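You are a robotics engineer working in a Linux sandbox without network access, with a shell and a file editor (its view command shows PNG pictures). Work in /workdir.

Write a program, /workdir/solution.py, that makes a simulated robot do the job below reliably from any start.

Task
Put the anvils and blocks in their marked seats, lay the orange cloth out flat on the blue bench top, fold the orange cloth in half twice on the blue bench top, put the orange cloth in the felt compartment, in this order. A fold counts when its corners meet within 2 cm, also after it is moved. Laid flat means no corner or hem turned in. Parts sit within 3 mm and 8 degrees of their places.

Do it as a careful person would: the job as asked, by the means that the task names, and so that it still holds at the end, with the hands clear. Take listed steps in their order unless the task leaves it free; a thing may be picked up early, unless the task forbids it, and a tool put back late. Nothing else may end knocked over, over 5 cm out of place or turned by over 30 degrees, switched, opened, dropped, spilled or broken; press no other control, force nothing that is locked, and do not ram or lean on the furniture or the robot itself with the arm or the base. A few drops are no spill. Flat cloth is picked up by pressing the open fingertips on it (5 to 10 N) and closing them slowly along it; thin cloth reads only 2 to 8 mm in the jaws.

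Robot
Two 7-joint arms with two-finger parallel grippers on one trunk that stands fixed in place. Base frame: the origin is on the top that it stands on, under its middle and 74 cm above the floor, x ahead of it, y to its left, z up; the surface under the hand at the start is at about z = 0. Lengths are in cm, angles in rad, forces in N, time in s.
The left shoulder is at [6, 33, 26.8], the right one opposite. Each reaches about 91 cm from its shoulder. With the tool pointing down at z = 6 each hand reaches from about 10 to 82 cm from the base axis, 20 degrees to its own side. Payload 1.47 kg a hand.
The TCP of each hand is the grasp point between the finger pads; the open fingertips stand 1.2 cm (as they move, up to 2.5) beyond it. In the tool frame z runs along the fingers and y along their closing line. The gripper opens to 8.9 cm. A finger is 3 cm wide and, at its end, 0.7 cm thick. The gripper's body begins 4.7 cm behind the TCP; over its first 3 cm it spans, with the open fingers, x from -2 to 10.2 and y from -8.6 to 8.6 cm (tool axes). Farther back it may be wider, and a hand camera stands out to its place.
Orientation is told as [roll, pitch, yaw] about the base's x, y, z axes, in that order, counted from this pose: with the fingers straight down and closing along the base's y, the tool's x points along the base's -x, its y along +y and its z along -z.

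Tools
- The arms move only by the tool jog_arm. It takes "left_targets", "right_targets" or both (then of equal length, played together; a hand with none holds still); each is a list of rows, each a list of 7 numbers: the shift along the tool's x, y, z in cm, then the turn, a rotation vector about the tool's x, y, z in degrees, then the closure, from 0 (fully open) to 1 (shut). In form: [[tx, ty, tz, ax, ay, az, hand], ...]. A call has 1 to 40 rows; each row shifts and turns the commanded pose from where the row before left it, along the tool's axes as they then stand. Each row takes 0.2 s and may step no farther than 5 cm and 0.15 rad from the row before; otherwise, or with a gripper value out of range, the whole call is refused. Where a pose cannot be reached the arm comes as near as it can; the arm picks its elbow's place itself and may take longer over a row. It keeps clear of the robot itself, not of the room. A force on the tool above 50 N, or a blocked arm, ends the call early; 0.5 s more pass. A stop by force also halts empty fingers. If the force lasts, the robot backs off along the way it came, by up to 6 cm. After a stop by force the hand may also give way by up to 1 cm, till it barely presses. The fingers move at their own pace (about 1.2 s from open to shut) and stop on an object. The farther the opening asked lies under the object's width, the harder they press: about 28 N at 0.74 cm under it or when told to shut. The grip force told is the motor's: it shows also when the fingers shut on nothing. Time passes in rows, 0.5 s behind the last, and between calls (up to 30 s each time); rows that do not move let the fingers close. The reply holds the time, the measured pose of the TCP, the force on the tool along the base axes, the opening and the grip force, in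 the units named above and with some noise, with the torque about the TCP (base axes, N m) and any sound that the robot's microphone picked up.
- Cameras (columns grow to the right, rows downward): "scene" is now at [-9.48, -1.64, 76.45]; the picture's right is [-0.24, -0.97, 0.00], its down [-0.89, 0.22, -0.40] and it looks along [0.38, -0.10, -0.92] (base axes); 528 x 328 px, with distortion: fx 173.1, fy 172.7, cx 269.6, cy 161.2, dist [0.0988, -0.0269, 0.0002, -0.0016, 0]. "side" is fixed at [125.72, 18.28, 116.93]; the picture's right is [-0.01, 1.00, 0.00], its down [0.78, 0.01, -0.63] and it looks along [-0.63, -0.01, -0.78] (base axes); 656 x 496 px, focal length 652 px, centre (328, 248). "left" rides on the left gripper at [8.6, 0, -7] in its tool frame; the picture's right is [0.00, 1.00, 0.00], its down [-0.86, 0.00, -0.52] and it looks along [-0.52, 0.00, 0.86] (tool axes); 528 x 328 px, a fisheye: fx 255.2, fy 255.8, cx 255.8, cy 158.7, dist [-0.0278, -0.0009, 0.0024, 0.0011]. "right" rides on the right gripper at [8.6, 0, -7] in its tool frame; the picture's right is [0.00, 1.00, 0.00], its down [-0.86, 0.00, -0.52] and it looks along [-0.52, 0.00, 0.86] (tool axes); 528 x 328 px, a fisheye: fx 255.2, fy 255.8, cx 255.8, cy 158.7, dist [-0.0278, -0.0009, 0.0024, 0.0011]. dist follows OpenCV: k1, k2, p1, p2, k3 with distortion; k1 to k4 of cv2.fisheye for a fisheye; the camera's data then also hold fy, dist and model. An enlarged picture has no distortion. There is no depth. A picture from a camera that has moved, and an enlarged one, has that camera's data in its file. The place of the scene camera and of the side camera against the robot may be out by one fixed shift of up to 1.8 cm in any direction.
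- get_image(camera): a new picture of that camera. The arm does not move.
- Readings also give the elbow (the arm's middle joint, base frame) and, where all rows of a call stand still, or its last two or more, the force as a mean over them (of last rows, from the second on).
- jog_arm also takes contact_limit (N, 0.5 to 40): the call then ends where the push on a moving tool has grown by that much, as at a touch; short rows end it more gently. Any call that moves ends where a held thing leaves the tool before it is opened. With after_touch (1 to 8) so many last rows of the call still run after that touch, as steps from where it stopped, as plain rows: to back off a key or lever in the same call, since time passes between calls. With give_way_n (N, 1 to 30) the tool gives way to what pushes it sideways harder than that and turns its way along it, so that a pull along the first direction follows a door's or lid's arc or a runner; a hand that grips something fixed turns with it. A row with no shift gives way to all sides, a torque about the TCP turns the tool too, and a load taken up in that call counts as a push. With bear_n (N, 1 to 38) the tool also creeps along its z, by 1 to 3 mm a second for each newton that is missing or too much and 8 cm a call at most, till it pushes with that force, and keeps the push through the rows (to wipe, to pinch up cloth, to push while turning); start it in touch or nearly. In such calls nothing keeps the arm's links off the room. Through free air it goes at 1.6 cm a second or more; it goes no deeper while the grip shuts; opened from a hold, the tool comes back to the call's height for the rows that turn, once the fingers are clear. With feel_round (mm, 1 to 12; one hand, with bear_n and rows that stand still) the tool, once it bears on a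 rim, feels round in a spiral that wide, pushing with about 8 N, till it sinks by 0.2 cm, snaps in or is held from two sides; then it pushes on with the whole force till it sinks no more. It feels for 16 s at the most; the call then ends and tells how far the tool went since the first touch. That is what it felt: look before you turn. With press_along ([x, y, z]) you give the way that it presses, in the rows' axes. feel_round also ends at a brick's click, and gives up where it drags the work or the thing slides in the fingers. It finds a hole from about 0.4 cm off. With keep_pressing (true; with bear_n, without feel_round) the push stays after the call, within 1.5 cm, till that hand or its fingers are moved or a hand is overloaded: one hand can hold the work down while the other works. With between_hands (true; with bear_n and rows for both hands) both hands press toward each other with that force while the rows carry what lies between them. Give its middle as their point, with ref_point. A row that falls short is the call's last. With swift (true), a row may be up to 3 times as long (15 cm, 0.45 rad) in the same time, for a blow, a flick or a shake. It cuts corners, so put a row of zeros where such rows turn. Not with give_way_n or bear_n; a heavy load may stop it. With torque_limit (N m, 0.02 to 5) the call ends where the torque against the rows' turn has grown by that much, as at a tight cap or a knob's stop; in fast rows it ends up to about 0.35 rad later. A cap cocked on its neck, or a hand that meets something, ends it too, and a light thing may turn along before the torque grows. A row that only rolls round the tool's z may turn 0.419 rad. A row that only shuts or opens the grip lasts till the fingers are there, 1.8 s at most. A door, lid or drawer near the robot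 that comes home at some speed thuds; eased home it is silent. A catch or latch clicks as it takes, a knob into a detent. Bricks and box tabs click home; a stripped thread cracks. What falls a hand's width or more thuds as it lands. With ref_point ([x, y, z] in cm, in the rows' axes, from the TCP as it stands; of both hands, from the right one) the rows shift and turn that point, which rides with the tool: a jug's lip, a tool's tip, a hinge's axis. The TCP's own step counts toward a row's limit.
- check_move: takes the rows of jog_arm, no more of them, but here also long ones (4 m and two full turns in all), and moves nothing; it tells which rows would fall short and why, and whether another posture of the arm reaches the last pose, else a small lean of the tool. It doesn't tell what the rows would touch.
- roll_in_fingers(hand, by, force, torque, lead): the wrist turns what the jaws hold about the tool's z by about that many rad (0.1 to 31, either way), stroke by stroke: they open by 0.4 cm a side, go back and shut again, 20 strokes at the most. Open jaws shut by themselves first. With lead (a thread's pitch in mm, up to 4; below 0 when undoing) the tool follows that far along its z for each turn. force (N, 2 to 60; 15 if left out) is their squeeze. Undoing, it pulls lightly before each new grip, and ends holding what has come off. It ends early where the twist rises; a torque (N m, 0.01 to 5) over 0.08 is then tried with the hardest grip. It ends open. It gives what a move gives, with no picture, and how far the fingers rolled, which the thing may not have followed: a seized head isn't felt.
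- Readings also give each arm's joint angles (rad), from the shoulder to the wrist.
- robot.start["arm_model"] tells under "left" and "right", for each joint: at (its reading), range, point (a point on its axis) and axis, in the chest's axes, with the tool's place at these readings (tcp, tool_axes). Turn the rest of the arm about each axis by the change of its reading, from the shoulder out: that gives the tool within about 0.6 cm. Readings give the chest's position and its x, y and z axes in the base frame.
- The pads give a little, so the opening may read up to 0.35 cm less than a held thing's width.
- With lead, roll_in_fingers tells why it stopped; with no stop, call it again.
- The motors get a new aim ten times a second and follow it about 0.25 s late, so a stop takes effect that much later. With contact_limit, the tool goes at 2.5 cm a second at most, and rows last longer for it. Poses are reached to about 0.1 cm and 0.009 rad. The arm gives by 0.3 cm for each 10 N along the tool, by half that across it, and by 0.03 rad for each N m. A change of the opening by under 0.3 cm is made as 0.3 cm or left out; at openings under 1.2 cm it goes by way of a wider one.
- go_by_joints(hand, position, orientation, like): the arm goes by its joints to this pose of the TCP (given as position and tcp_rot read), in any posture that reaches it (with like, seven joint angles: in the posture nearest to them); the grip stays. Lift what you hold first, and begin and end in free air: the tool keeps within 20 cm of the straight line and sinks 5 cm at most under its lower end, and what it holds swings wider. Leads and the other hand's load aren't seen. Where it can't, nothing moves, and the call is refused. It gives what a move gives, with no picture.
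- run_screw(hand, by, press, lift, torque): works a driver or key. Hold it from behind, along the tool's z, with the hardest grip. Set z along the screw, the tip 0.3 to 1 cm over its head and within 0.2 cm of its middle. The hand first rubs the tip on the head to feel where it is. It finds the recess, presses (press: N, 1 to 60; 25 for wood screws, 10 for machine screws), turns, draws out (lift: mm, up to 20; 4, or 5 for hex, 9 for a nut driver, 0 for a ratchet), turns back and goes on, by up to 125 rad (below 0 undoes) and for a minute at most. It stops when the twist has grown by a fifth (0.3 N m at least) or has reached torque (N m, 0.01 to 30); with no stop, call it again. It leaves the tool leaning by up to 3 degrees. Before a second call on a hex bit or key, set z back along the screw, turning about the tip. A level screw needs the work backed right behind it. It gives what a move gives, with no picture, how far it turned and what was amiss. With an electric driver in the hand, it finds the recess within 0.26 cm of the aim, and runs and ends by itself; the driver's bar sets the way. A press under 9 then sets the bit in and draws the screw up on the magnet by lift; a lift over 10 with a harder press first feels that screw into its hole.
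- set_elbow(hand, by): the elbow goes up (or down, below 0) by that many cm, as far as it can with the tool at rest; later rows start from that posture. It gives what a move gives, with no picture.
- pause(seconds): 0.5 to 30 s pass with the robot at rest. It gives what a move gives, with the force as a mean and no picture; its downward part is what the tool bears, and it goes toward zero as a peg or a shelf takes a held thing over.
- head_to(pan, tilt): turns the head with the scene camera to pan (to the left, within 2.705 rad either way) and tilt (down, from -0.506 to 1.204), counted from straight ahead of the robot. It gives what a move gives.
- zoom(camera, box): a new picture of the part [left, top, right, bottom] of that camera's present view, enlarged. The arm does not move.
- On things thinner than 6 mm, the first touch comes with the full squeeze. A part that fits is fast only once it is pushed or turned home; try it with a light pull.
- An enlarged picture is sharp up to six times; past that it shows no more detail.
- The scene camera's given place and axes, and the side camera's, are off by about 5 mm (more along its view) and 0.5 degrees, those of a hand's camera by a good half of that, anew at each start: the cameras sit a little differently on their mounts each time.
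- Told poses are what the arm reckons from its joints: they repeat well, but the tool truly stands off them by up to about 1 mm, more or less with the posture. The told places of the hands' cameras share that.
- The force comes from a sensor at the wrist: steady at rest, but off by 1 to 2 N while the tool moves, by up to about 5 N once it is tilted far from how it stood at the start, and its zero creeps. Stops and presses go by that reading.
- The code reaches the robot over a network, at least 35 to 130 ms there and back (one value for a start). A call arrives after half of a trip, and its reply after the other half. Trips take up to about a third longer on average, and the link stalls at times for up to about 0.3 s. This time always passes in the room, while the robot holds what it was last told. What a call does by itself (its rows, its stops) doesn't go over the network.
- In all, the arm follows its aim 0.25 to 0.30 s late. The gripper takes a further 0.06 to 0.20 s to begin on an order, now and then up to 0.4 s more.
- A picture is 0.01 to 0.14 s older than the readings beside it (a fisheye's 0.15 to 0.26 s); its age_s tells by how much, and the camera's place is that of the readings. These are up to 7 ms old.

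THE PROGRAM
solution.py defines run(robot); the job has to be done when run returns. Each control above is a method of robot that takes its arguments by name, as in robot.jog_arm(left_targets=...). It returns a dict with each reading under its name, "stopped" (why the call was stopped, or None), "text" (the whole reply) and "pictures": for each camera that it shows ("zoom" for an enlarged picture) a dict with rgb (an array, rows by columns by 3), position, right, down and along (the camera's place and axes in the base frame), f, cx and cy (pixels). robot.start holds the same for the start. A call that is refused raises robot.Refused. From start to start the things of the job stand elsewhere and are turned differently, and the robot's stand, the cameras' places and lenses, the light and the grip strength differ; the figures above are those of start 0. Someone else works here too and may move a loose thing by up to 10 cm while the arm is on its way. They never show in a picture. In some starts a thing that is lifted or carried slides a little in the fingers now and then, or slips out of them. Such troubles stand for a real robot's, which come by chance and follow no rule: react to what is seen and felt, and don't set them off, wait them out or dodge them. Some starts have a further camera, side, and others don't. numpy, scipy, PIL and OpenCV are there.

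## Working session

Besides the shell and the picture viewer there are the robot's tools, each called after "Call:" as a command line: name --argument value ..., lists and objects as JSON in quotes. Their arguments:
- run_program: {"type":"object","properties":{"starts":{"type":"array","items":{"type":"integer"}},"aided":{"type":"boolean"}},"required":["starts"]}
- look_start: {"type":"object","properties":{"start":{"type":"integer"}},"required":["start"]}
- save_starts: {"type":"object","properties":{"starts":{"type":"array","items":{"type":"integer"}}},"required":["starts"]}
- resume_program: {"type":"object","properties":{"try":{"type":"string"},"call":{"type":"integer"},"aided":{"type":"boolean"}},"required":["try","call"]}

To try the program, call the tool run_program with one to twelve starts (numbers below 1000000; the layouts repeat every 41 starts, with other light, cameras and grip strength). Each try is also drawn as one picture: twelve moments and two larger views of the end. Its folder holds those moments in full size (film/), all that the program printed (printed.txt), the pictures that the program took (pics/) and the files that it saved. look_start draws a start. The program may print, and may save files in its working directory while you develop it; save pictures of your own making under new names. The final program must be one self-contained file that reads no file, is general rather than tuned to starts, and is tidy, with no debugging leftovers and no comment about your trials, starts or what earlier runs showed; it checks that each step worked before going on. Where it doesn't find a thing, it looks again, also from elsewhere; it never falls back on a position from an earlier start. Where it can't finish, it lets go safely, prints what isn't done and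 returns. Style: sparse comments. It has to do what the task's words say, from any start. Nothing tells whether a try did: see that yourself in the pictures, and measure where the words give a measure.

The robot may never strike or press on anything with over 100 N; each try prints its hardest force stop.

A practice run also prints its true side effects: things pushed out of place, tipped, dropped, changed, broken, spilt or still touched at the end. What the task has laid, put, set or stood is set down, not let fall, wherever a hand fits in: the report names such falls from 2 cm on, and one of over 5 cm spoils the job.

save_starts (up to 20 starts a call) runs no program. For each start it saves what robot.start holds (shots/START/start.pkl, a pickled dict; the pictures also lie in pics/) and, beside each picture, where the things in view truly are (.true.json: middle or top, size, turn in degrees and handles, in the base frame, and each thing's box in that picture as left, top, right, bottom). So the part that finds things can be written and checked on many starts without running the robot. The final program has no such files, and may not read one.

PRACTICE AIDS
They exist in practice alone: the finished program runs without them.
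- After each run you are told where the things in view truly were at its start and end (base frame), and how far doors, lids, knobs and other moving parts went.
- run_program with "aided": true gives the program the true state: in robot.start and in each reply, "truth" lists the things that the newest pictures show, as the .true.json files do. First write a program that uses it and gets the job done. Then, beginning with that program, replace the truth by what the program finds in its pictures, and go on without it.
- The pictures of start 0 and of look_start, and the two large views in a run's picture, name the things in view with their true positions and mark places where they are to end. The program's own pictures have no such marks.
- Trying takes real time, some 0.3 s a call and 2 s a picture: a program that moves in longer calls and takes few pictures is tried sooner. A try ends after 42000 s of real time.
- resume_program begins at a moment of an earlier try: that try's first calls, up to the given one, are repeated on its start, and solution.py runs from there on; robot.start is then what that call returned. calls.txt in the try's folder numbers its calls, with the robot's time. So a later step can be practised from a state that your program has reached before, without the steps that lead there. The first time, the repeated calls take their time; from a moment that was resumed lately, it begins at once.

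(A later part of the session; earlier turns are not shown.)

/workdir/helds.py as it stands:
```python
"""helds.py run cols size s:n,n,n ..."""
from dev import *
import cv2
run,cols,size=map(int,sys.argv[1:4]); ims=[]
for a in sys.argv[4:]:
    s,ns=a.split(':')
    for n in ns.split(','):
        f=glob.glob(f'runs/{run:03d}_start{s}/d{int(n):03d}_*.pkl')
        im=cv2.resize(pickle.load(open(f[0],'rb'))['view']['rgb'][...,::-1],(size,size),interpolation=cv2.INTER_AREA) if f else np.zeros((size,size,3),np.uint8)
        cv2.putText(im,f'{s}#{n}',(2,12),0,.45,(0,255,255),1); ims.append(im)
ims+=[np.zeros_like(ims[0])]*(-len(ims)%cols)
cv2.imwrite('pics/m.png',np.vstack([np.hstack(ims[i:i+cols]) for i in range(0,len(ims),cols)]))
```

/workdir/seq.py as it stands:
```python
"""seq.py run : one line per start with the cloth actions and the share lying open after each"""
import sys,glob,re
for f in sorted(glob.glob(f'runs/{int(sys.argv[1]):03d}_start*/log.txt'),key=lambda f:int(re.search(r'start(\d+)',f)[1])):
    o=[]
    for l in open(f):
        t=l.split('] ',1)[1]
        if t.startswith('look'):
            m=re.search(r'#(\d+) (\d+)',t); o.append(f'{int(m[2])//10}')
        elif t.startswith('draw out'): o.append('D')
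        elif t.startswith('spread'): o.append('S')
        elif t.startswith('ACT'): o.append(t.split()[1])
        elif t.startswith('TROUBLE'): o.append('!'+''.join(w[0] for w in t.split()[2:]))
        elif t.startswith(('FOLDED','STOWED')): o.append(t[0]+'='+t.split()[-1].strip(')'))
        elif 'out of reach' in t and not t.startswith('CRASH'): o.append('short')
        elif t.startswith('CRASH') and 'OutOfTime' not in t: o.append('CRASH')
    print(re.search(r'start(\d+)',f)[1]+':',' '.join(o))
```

```bash
cd /workdir; python seq.py 48; python t29.py 48 | sed "s/'odd': ., //" | cut -c1-210
```

```text
293: 21 D 34 R+ 91 91 H- 93 f1 48 F=0.94 f2 48 F=0.92 i 25 F=1.82 st 25 F=2.92 i i !ccdnm 28 D 37 R- 42 R+ 64 D 31 R+ 64 R- 92 i i 93 He 97 f1 48 F=0.3 f2 49 F=0.3 24 F=1.22 st 25 F=1.22 i 25 F=1.35 S=1.35 DONE 27 D 55 R- 77 He 63 R-
300: 22 D 58 R+ 86 He 96 f1 49 F=0.51 f2 49 F=0.58 i 25 F=1.04 st 25 F=0.91 i 25 F=1.92 S=1.92 DONE 27 D 40 R- 66 R+e 80 He 76 He 70 R- 84 He 74 He 78 He 95 i 96 f1 49 F=1.31 f2 49 F=1.37 25 F=1.58 st 24 F=1.5 i 24 F=1.87 S=1.87 DONE 26 D 42 R+e
307: 25 D 43 R- 95 f1 48 F=0.75 f2 49 F=0.67 25 F=1.82 st 25 F=1.64 i i !ccdnm 27 D 27 R- 39 R- 40 R- 39 R+ 58 R- 87 He 83 He 83 He 90 i 92 H- 94 i 97 He 97 f1 48 F=0.54 f2 48 F=0.59 i !ccdnm 25 D 22 D 34 R- 30 R+
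334: 21 D 29 R- 50 R+ 92 92 H- 86 He 81 He 86 He 91 i i 94 He 95 95 He 96 i 97 f1 44 F=1.81 !cldnle 44 R- 50 R+ 47 R- 41 R+ 46 R- 36 D 27 R- 46 D 38 R+ 41 R- 37 R+ 37 R- 37 D 38 D !fdnctc 40 R+e 40 R- 36 D
341: 22 D 25 D 42 R- 65 R+ 94 f1 i !ccdnm 46 R+e !fdnctc 44 R- 93 f1 44 F=1.7 !cldnle 44 R- 95 f1 45 F=0.66 f2 46 F=0.62 i !ccdnm 24 D 36 R- 94 f1 49 F=0.73 f2 49 F=0.71 49 F=1.14 49 F=1.22 49 F=1.22 !rhdnctcc 49 R+ 45 R- 42 D 37 R+ !fdnctc 37 D !fdnctc 35 D 24 D 36 R+ 62 R- 72 R+
348: 25 D 33 R- 37 R+ 34 R- !fdnctc 34 R- 58 R+ 82 He 87 He 93 He 97 f1 49 F=0.79 f2 49 F=0.76 49 F=2.33 49 F=1.69 48 F=1.75 !rhdnctcc 48 R+e 55 R- 44 R+e 83 He 85 He 80 He 85 He 95 i 97 He 94 i 95 He !fdngdttb 92 i 94 D 66 R+ 90 i i 92 He 75 H- 83 He 89 89 He 88 He
350: 22 D 41 R- 44 R+ 63 R- 83 He 96 i i 97 He 96 i 97 He 96 i 97 He 94 i 95 H+ 87 He 87 D !fdnctc 86 He 95 i 95 H- 96 He 88 He 95 i 98 He 98 i 99 f1 48 F=1.09 f2 49 F=1.1 24 F=1.81 st 24 F=2.01 i i !ccdnm 26 D 40 R+ 42 R-
375: 21 D 34 R+ 95 f1 i !ccdnm 44 R- 80 He 95 i 95 f1 44 F=1.29 !cldnle 44 R- 48 R+ 49 R- !fdnctc 49 R- 46 R+ 58 D 48 R- 79 He !fdnctc 84 He 86 He 91 i 92 He 95 f1 49 F=0.51 f2 49 F=0.42 25 F=1.93 st 25 F=2.11 i i !ccdnm 27 D 24 R- 48 R+e
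382: 22 D 26 D !cdnsitf 21 D 39 R+ 42 R- 47 D 27 R+ 27 D 38 R+ !fdnctc 39 R+ !fdnctc 40 R+ !fdnctc 39 D 29 R- !fdnctc 29 D 30 R- 37 R+ 80 He 87 He 84 He 83 He 95 f1 48 F=0.86 f2 49 F=0.95 24 F=1.62 st 24 F=1.65 i 24 F=1.84 S=1.84 DONE 26 D 29 R-
389: 25 D 36 R+ 37 R- 32 D 37 R- 45 D !fdnctc 43 R+e 74 He 90 He 95 f1 47 F=0.52 f2 47 F=0.52 25 F=1.35 st 25 F=1.35 i 25 F=1.53 S=1.53 DONE 27 D 24 R- !fdnctc 26 R- 46 R+e 91 91 H- 93 i i 97 He 94 i 97 He 96 i 97 He 96 i 98 He 95 f1 49 F=1.05 f2
391: 22 D 33 R- 77 He 78 H- 92 i 94 He 86 He 88 He 88 He 94 94 D 58 R- 70 R+ 88 H- 82 He 91 91 He 84 He 92 He 97 f1 i !ccdnm 45 R- 48 R+ 43 R- 48 R+ 44 R- !fdnctc 44 D 27 D 47 R- 80 He 83 He 93 i 94 f1
432: 22 D 31 R- 56 R+e 87 He 83 H- 93 He 95 f1 49 F=0.81 f2 49 F=0.71 49 F=1.64 49 F=1.97 48 F=1.88 !rhdnctcc 48 R+e 96 f1 49 F=0.55 f2 49 F=0.51 i !ccdnm 25 D !cdnsitf 22 D 51 R- 80 H- 75 He 87 He 86 He 87 He 83 He 84 D 62 R+ 49 R- 87 He
293 {'pinch': (3.5, 3.0)} c0.21 #23 p[0.0] p[0.21] #28[0.21, 0.21] #30[0.21, 0.21] #32[0.21, 0.21] #34[0.21, 0.21] #36 #37 
     front#38 seen 0.77 true 2.29 [[-0.0, -0.8, 1.8], [-0.7, 0.1, 0.1], [-0.1, 0.3, 0.2], [0.8, 0.4, 0.1]] 
     front#39 seen 1.29 true 1.82 [[-0.3, -0.8, 0.4], [-0.6, -0.0, 0.2], [0.1, 0.4, 0.2], [1.0, 0.5, 0.1]]
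293 {'pinch': (3.5, 3.0)} c0.21 #84 p[0.0] p[0.36] #89[0.36, 0.21] #91[0.36, 0.21] #93[0.39, 0.21] #95[0.39, 0.21] #97 #98 
     front#99 seen 0.61 true 1.22 [[-0.5, 0.0, 0.6], [0.4, -0.6, 0.8], [-0.2, 0.2, 0.1], [0.2, 0.3, 0.1]]
300 {'pinch': (3.5, 3.0)} c0.20 #22 p[0.0] p[0.2] #27[0.2, 0.2] #29[0.2, 0.2] #31[0.2, 0.2] #33[0.2, 0.2] #35 #36 
     front#37 seen 3.86 true 2.45 [[-0.2, 0.4, 0.2], [-0.2, 0.4, 0.1], [0.9, -0.4, 2.1], [-0.4, -0.4, 0.2]] 
     front#38 seen 0.68 true 1.04 [[-0.0, 0.3, 0.1], [-0.0, 0.3, 0.1], [0.4, -0.4, 0.7], [-0.2, -0.2, 0.2]]
300 {'pinch': (3.5, 3.0)} c0.20 #89 p[0.0] p[0.2] #94[0.2, 0.2] #96[0.2, 0.2] #98[0.2, 0.2] #100[0.2, 0.2] #102 #103 
     front#104 seen 1.51 true 1.58 [[-0.2, 0.6, 0.3], [-0.1, 0.7, 0.1], [0.4, -0.5, 1.0], [-0.2, -0.8, 0.1]]
307 {'pinch': (3.9, 3.4)} c0.21 #19 p[0.17] #22[0.17, 0.21] #24[0.17, 0.21] #26[0.17, 0.21] #28[0.17, 0.21] #30 #31 
     front#32 seen 1.97 true 1.82 [[-0.2, 0.9, 0.4], [0.1, 0.7, 0.1], [0.4, -0.7, 0.8], [-0.5, -0.9, 0.6]]
307 {'pinch': (3.9, 3.4)} c0.28 #90 p[0.0] p[0.21] #95[0.21, 0.24] #97[0.21, 0.24] #99[0.21, 0.24] #101[0.21, 0.24] #103[0.  0.2 0.4] #104 
     front#105 seen 2.37 true 2.76 [[0.1, 0.8, 0.4], [0.4, 0.9, 0.1], [0.2, -0.6, 1.5], [-0.8, -1.2, 1.5]] 
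     front#106 seen 2.21 true 2.5 [[0.1, 0.8, 0.4], [0.6, 0.8, 0.1], [0.1, -0.5, 1.1], [-0.8, -1.0, 1.0]]
341 {'pinch': (3.5, 3.0)} c0.19 #51 p[0.15] #54[0.15, 0.19] #56[0.15, 0.19] #58[0.15, 0.19] #60[0.15, 0.19] #62 #63 
     front#64 seen 2.52 true 2.31 [[0.2, 0.6, 0.1], [0.5, 1.0, 0.1], [0.4, -0.9, 1.2], [-1.2, -0.6, 0.3]] 
     front#65 seen 2.26 true 2.2 [[0.2, 0.5, 0.1], [0.6, 0.9, 0.1], [0.2, -0.9, 0.5], [-1.0, -0.6, 0.1]]
341 {'pinch': (3.5, 3.0)} c0.00 c0.15 c0.15
348 {'pinch': (3.9, 3.4)} c0.15 c0.00 c0.00
350 {'pinch': (3.5, 3.0)} c0.21 #66 p[0.0] p[0.0] p[0.23] #73[0.23, 0.21] #75[0.23, 0.21] #77[0.21, 0.21] #79[0.21, 0.21] #81 #82 
     front#83 seen 2.99 true 1.81 [[-0.0, -0.6, 1.2], [-0.5, -0.6, 0.2], [-0.4, 0.5, 0.6], [0.9, 0.7, 0.4]]
375 {'pinch': (3.9, 3.4)} c0.20 #75 p[0.0] p[0.15] #80[0.15, 0.2] #82[0.15, 0.2] #84[0.15, 0.2] #86[0.15, 0.2] #88 #89 
     front#90 seen 1.09 true 1.93 [[-0.3, -0.0, 0.7], [0.3, -1.1, 0.6], [0.1, 0.8, 0.1], [-0.1, 0.4, 0.1]]
382 {'pinch': (3.5, 3.0)} c0.20 #63 p[0.0] p[0.2] #68[0.2, 0.2] #70[0.2, 0.2] #72[0.2, 0.2] #74[0.2, 0.2] #76 #77 
     front#78 seen 1.53 true 1.62 [[0.4, 0.6, 0.1], [-0.1, 0.1, 0.1], [0.4, 0.0, 1.0], [-0.6, -0.7, 0.2]]
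389 {'pinch': (3.9, 3.4)} c0.20 #38 p[0.0] p[0.65] #43[0.35, 0.2] #45[0.35, 0.2] #47[0.4, 0.2] #49[0.35, 0.2] #51 #52 
     front#53 seen 1.37 true 1.35 [[-0.1, 0.6, 0.2], [-0.4, -0.5, 0.8], [0.3, -0.5, 0.8], [0.2, 0.5, 0.1]]
389 {'pinch': (3.9, 3.4)}
432 {'pinch': (3.9, 3.4)} c0.15 c0.00 c0.00
432 {'pinch': (3.9, 3.4)} c0.18 #53 p[0.0] p[0.0] p[0.18] #60[0.18, 0.18] #62[0.18, 0.18] #64[0.18, 0.15] #66[0.18, 0.15] #68 #69 
     front#70 seen 0.00 true 2.15 [[0.0, -0.6, 0.6], [0.0, 0.9, 0.2], [-0.1, 0.9, 0.1], [0.1, -1.1, 0.7]] 
     front#71 seen 1.62 true 2.11 [[0.0, -0.6, 0.3], [-0.0, 0.8, 0.2], [-0.0, 0.9, 0.1], [0.0, -1.1, 0.6]]
```

```bash
cd /workdir; sed -i "s/,seen)$/)/" t30.py; python t30.py 48 | sed 's/  */ /g; s/\[ /[/g'
```

```text
293#23 pinch2 held0 [0.9 -29.8 2.9] pair [-0.3 -0.2 0.6] farpair [1. -0.2 0. ]
 far moved [3. -0.1] [3. -0.1] [3. -0.1] [2.8 -0. ] [2.9 -0.1] [3. -0.]
 held-far [-2.6 -16.5 14.6] [-0.1 -6.9 8.7] [-0.2 -3.7 5.2] [-0. -1.8 2.8] [0.1 -1.5 2.1] [-0.8 -0.7 0.8] pair [-0.5 1. -1.7]
293#84 pinch2 held0 [2.5 -30. 3. ] pair [-1. 0. 0.9] farpair [0.2 0.2 0. ]
 far moved [1.2 -0.5] [1.2 -0.5] [1.2 -0.5] [1.2 -0.4] [0.8 -0.3] [0.8 -0.4]
 held-far [0.7 -15.9 14.8] [0.7 -6.4 8.9] [0.8 -3.2 5.4] [0.7 -1.5 3. ] [1. -1.6 2.2] [-0.1 -0.5 0.6] pair [-0.8 0.7 -0.2]
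300#22 pinch2 held0 [2.2 -30.1 2.8] pair [-0.7 0.3 0.6] farpair [0.1 0.1 0.1]
 far moved [1.2 -0.6] [1.2 -0.6] [1.3 -0.5] [1.2 -0.3] [1.3 -0.2] [1.5 -0.2]
 held-far [0.5 -16.1 14.9] [1.2 -6.7 8.8] [1. -3.2 5.3] [1.1 -1.4 2.9] [1. -1.5 2.1] [0.3 -0.9 1. ] pair [-1.3 0.2 -1.9]
300#89 pinch2 held0 [1.8 -29.2 2.5] pair [-0.5 0.5 0.1] farpair [0. 0.1 -0.2]
 far moved [1.8 -0.1] [1.8 -0.1] [1.8 -0.1] [1.7 0.5] [1.8 0.3] [1.8 0.4]
 held-far [-0.7 -16.2 14.1] [0.9 -7.1 8.2] [0.6 -3.6 4.8] [0.6 -2.3 2.4] [0.8 -2.1 1.6] [-0. -1.3 0.4] pair [-0.7 -0.2 -0.9]
307#19 pinch1 held0 [1.8 -29.9 2.6] pair [-0.2 -0.3 0.6] farpair [-0.3 0. 0.1]
 far moved [1.7 -0.5] [1.7 -0.5] [1.7 -0.5] [1.6 -0. ] [1.5 0. ] [1.9 0.2]
 held-far [-0.4 -15.7 14.5] [0.7 -6.8 8.5] [0.5 -3.4 5. ] [0.4 -2. 2.6] [0.8 -2.1 2.1] [-0.3 -1.6 0.4] pair [-0.9 -0.1 -0.2]
307#90 pinch2 held0 [2.2 -29.6 3. ] pair [-1.1 0.4 0.7] farpair [-0.5 0.1 0.2]
 far moved [0.8 -0.1] [0.8 -0.1] [0.9 0. ] [1. 1.] [1.3 0.9] [1.3 0.9]
 held-far [0.7 -16. 14.7] [0.8 -6.3 8.7] [0.6 -3.5 5.1] [0.4 -2.3 2.7] [0.3 -2.2 1.9] [-0.8 -1.6 1.2] pair [-1.1 -0.4 0. ]
341#51 pinch1 held0 [2.5 -29.5 2.8] pair [-0.9 -0.2 0.9] farpair [-0.4 0.1 0. ]
 far moved [1.7 -0.5] [1.7 -0.5] [1.7 -0.4] [1.7 0.4] [1.9 0.3] [2.5 0.6]
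 held-far [0.1 -16. 14.7] [0.1 -7. 8.8] [0. -3.5 5.3] [-0.1 -2.2 2.8] [-0.1 -2.2 2.1] [-1. -1.4 0.7] pair [-1.5 0.5 -0.9]
350#66 pinch3 held0 [2.2 -29.6 3. ] pair [-0.9 0.1 0.6] farpair [0.9 0.1 -0.2]
 far moved [2.6 -0.4] [2.6 -0.4] [2.6 -0.4] [2.2 0.1] [2.6 0.1] [2.9 0.3]
 held-far [-1.1 -15.7 14.4] [0.3 -6.2 8.5] [0.3 -3.2 4.7] [0.5 -1.8 2.5] [0.3 -2. 1.8] [-0.7 -1.1 0.2] pair [-0.4 0.1 -1. ]
375#75 pinch2 held0 [2.3 -29.3 2.8] pair [-0.4 -0.7 1.1] farpair [0.1 0.6 0. ]
 far moved [1.6 0. ] [1.6 0. ] [1.6 0. ] [1.7 0.8] [1.7 0.7] [1.6 0.9]
 held-far [-0.1 -15.9 14.6] [0.8 -6.8 8.7] [0.7 -3.3 5.2] [0.7 -2. 2.9] [0.7 -2. 2.1] [-0.2 -1.1 0.5] pair [-0.4 1.2 0.1]
382#63 pinch2 held0 [1.2 -29.4 3. ] pair [-1.1 0.6 0.5] farpair [0.7 0.3 0. ]
 far moved [2.5 -0.7] [2.4 -0.8] [2.4 -0.7] [2.4 -0.3] [2.6 -0.5] [2.8 -0.4]
 held-far [-2. -15.9 14.7] [0.6 -6.5 8.9] [0.3 -3.5 5.3] [0.2 -1.8 2.6] [0.2 -1.6 2.3] [-0.4 -0.6 0.5] pair [-1.1 -0.5 -0.8]
389#38 pinch2 held0 [1.8 -29.2 2.9] pair [-0.9 0.2 0.8] farpair [-0.2 0.2 0. ]
 far moved [0.9 0. ] [1. -0.] [1. -0.] [0.8 0.2] [0.9 0.3] [0.7 0.1]
 held-far [0.4 -15.9 14.6] [0.8 -6.2 8.7] [0.8 -3.3 5.2] [0.8 -1.8 2.7] [0.7 -1.8 2.1] [-0.3 -1. 0.7] pair [-0.7 0.1 0. ]
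432#53 pinch3 held0 [2.1 -29.7 2.1] pair [-0.4 0.4 0. ] farpair [-0.6 0.1 -0.1]
 far moved [1.1 -0.5] [1.1 -0.5] [1.1 -0.4] [1. -0.3] [1.2 -0.2] [2.2 0.6]
 held-far [-0.1 -15.9 13.7] [1.2 -7. 7.8] [0.6 -3.9 4.4] [0.8 -2.2 2.1] [0.7 -2.2 1.4] [-0.2 -1.7 0.5] pair [0. -0.5 0.1]
```

```bash
cd /workdir; for s in 341 348 432 293; do grep -E "edge:|hand:|clasped|ACT: f2|ACT: st" runs/048_start$s/log.txt | sed -n '/ACT: f2/,$p' | cut -c1-150 | sed "s/^[^ ]* [^ ]* /$s /" | head -$([ $s = 341 ] && echo 22 || echo 9); done
```

```text
341 ACT: f2
341 edge: -26.80 [ 24.88 -25.93   0.  ] 8.59 14.75 4.80
341 hand: #49 ([[20.3, 0.7, 0.1], [20.7, 0.7, 0.1], [26.0, -29.3, -1.7], [25.4, -29.9, -0.6]], 2.2, 0.48)
341 clasped: 0.19 [ 0.1 -0.3  2. ]
341 hand: #50 ([[20.3, 0.7, 0.1], [20.7, 0.7, 0.1], [26.7, -29.5, 0.7], [25.5, -30.1, 1.0]], 2.2, 0.48)
341 hand: #53
341 hand: #61
341 ACT: f2
341 edge: -26.80 [ 25.28 -25.8    0.  ] 8.78 15.70 4.94
341 hand: #82 ([[20.8, 0.6, 0.4], [25.8, -29.4, -1.5], [26.5, -29.5, -1.6], [21.4, 0.5, 0.7]], 1.8, 0.51)
341 clasped: 0.00 [ 0.1 -0.4  0. ]
341 hand: #83 ([[20.8, 0.6, 0.4], [27.9, -28.2, 0.4], [27.6, -28.0, 0.7], [21.3, 0.5, 0.7]], 1.8, 0.51)
341 edge: -26.80 [ 25.45 -26.34   0.  ] 9.81 15.66 4.41
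341 hand: #85 ([[20.7, 1.1, 0.4], [26.3, -29.3, 0.0], [27.2, -29.2, 0.4], [21.3, 1.0, 0.7]], 1.7, 0.51)
341 clasped: 0.15 [ 0.2 -0.4  0.3]
341 hand: #86 ([[20.7, 1.1, 0.4], [27.4, -28.2, 0.3], [27.8, -28.5, 0.3], [21.3, 0.9, 0.7]], 1.7, 0.51)
341 edge: -26.80 [ 25.37 -26.52   0.  ] 9.95 15.74 4.24
341 hand: #88 ([[20.7, 1.2, 0.4], [26.5, -29.0, 0.4], [27.6, -28.9, 0.2], [21.3, 1.1, 0.8]], 1.7, 0.51)
341 clasped: 0.15 [ 0.2 -0.1  0.3]
341 hand: #89 ([[20.7, 1.2, 0.4], [27.0, -28.9, 0.5], [27.6, -28.5, 0.3], [21.3, 1.1, 0.8]], 1.7, 0.51)
348 ACT: f2
348 edge: -27.15 [ 25.06 -25.99   0.  ] 9.02 15.83 4.82
348 hand: #36 ([[20.6, 0.9, 0.1], [25.6, -29.1, -1.7], [26.2, -29.8, -1.0], [21.0, 0.3, 0.4]], 2.0, 0.52)
348 clasped: 0.15 [-0.2 -0.7  0.8]
348 hand: #37 ([[20.6, 0.9, 0.1], [27.0, -28.9, 0.3], [27.1, -28.2, 0.2], [21.1, 0.2, 0.4]], 1.9, 0.51)
348 edge: -27.15 [ 25.16 -25.98   0.  ] 9.60 15.75 4.84
348 hand: #39 ([[20.6, 0.8, 0.1], [26.1, -29.5, -1.2], [28.2, -29.3, -1.1], [21.1, 0.2, 0.4]], 1.8, 0.52)
348 clasped: 0.00 [-0.2 -0.6  0.7]
348 hand: #40 ([[20.6, 0.8, 0.1], [27.7, -28.5, -0.2], [27.8, -29.1, -1.3], [21.1, 0.2, 0.4]], 1.8, 0.51)
432 ACT: f2
432 edge: -26.70 [ 34.89 -25.6    0.  ] 9.45 15.75 5.01
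432 hand: #29 ([[30.4, 0.7, 0.1], [35.3, -28.9, -1.6], [36.1, -29.8, -0.8], [30.9, 0.6, 0.2]], 1.5, 0.51)
432 clasped: 0.15 [-0.7  2.4  0.5]
432 hand: #30 ([[30.4, 0.7, 0.1], [36.9, -28.3, 0.4], [37.5, -28.7, 0.4], [30.9, 0.6, 0.2]], 1.8, 0.51)
432 edge: -26.70 [ 35.04 -25.71   0.  ] 10.53 15.70 4.92
432 hand: #32 ([[30.3, 0.7, 0.1], [36.0, -29.2, -1.2], [37.4, -29.5, -0.2], [30.9, 0.7, 0.2]], 1.6, 0.51)
432 clasped: 0.00 [-0.8  2.5  0.3]
432 hand: #33 ([[30.3, 0.7, 0.1], [37.8, -28.3, 0.2], [38.1, -28.6, -0.1], [30.9, 0.7, 0.2]], 1.8, 0.5)
293 ACT: f2
293 edge: -26.80 [ 24.83 -26.08   0.  ] 9.30 15.64 4.68
293 hand: #21 ([[25.4, -29.1, -1.6], [25.8, -29.8, -1.0], [20.8, 1.1, 0.1], [21.8, 1.1, 0.1]], 1.7, 0.5)
293 clasped: 0.21 [-0.8  2.5  3. ]
293 hand: #22 ([[26.3, -29.5, 0.7], [25.9, -30.0, 0.9], [20.8, 1.1, 0.1], [21.8, 1.1, 0.1]], 1.7, 0.5)
293 hand: #25
293 hand: #27
293 hand: #35
293 ACT: st
```

```bash
cd /workdir; python helds.py 48 6 310 341:49,50,82,83 348:36,37 432:29,30 293:21,22 307:17,18 293:24,25,26,27 307:20,21 300:23,24,25,26 389:39,40
```

```text
(no output)
```

View /workdir/pics/m.png

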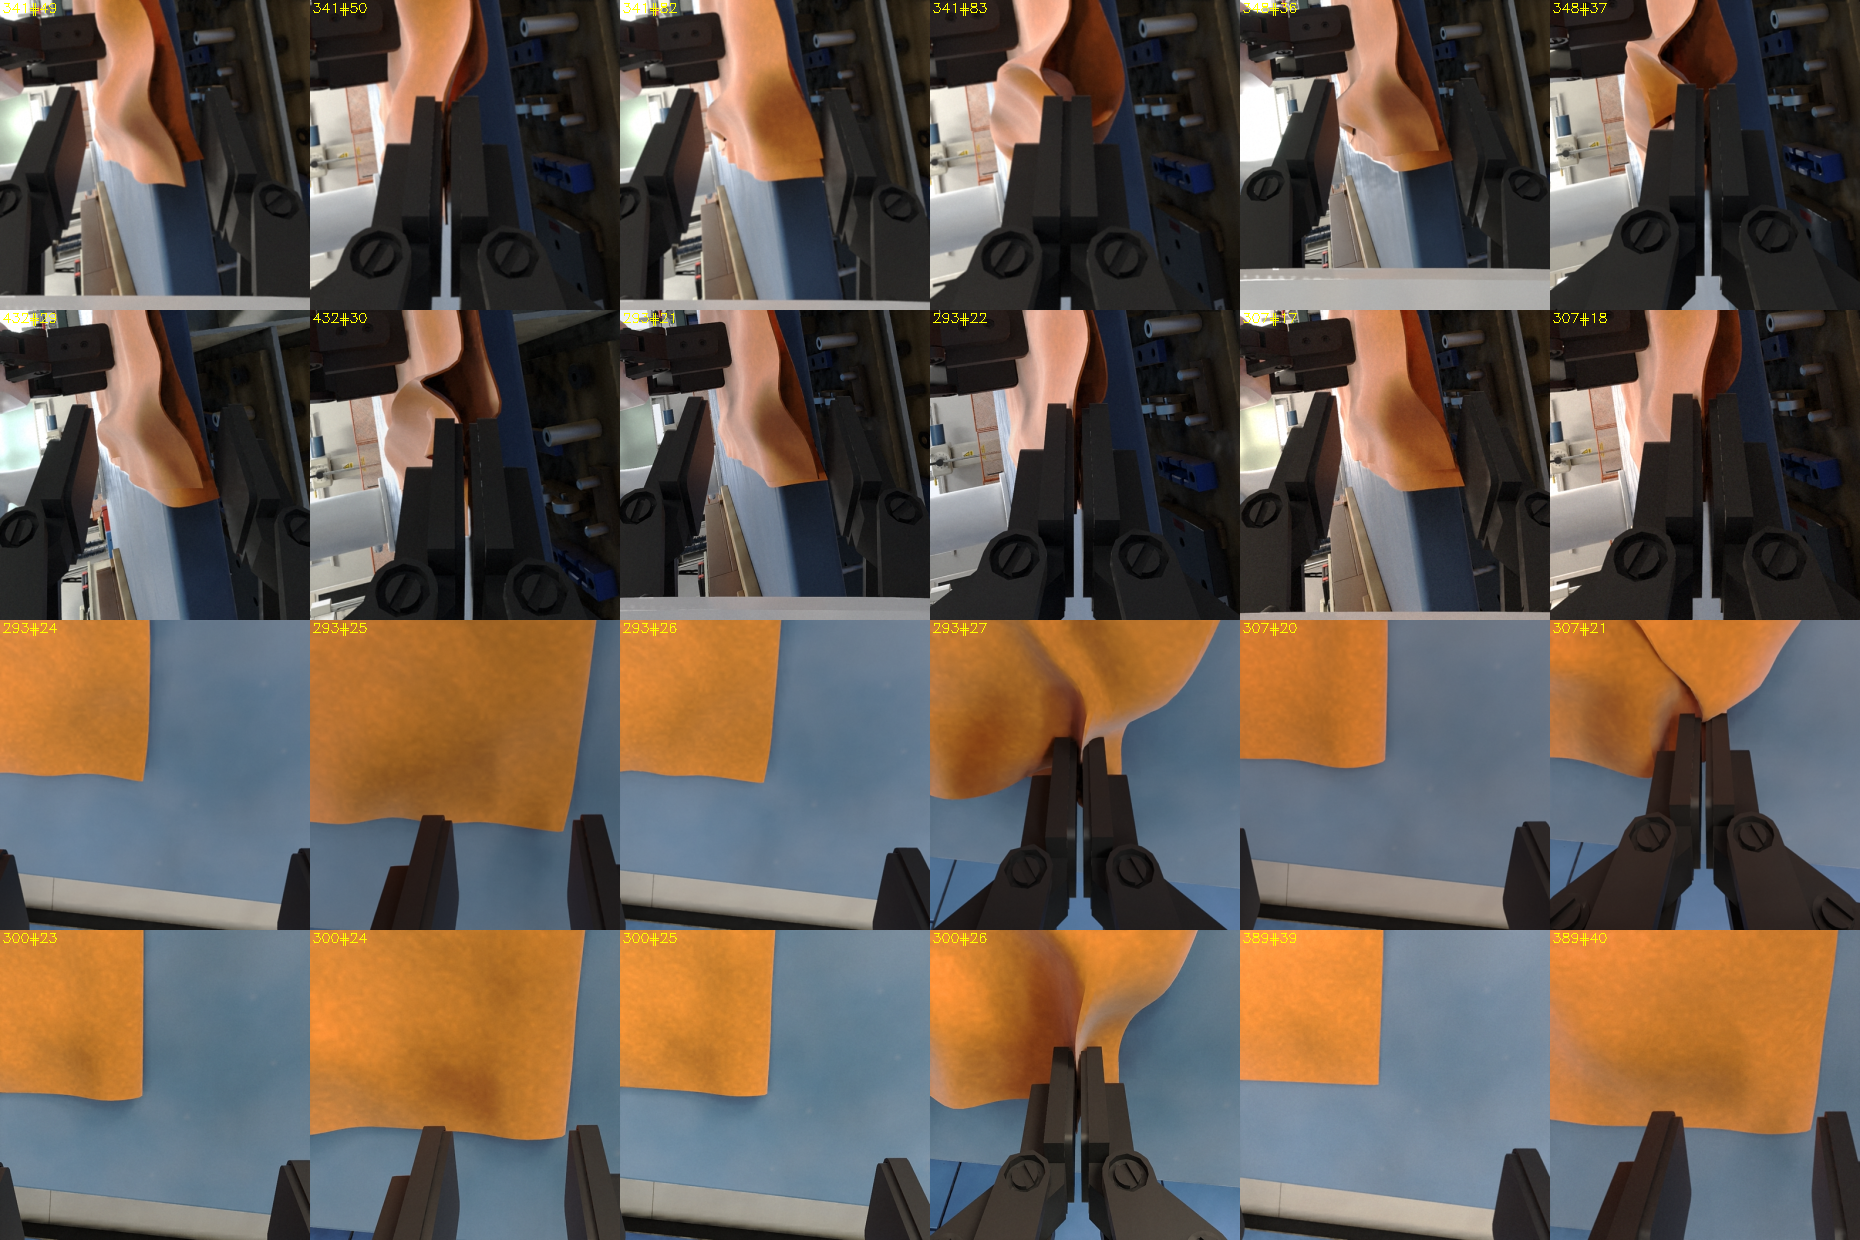

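```bash
cd /workdir; wc -l src/*.py; cat build.sh
```

```text
    43 src/_x.py
   307 src/base.py
   406 src/cloth.py
   102 src/devhooks.py
    44 src/exp1.py
    26 src/exp10.py
    30 src/exp11.py
    21 src/exp2.py
    17 src/exp3.py
   132 src/exp4.py
    59 src/exp5.py
    50 src/exp6.py
    23 src/exp7.py
    49 src/exp8.py
    15 src/exp9.py
   351 src/fold.py
    13 src/known.py
    33 src/main.py
   346 src/parts.py
    26 src/run_all.py
    37 src/run_cloth.py
    10 src/run_parts.py
    46 src/run_res.py
   168 src/shapes.py
   171 src/spread.py
   269 src/survey.py
   181 src/vision.py
  2975 total
#!/bin/bash
# usage: build.sh main-file [more modules]
cd /workdir/src
m=$1
C="cloth.py spread.py fold.py"
cat base.py shapes.py vision.py survey.py parts.py $C main.py devhooks.py $m.py > ../solution.py
python -m pyflakes ../solution.py 2>/dev/null || python -m py_compile ../solution.py
```

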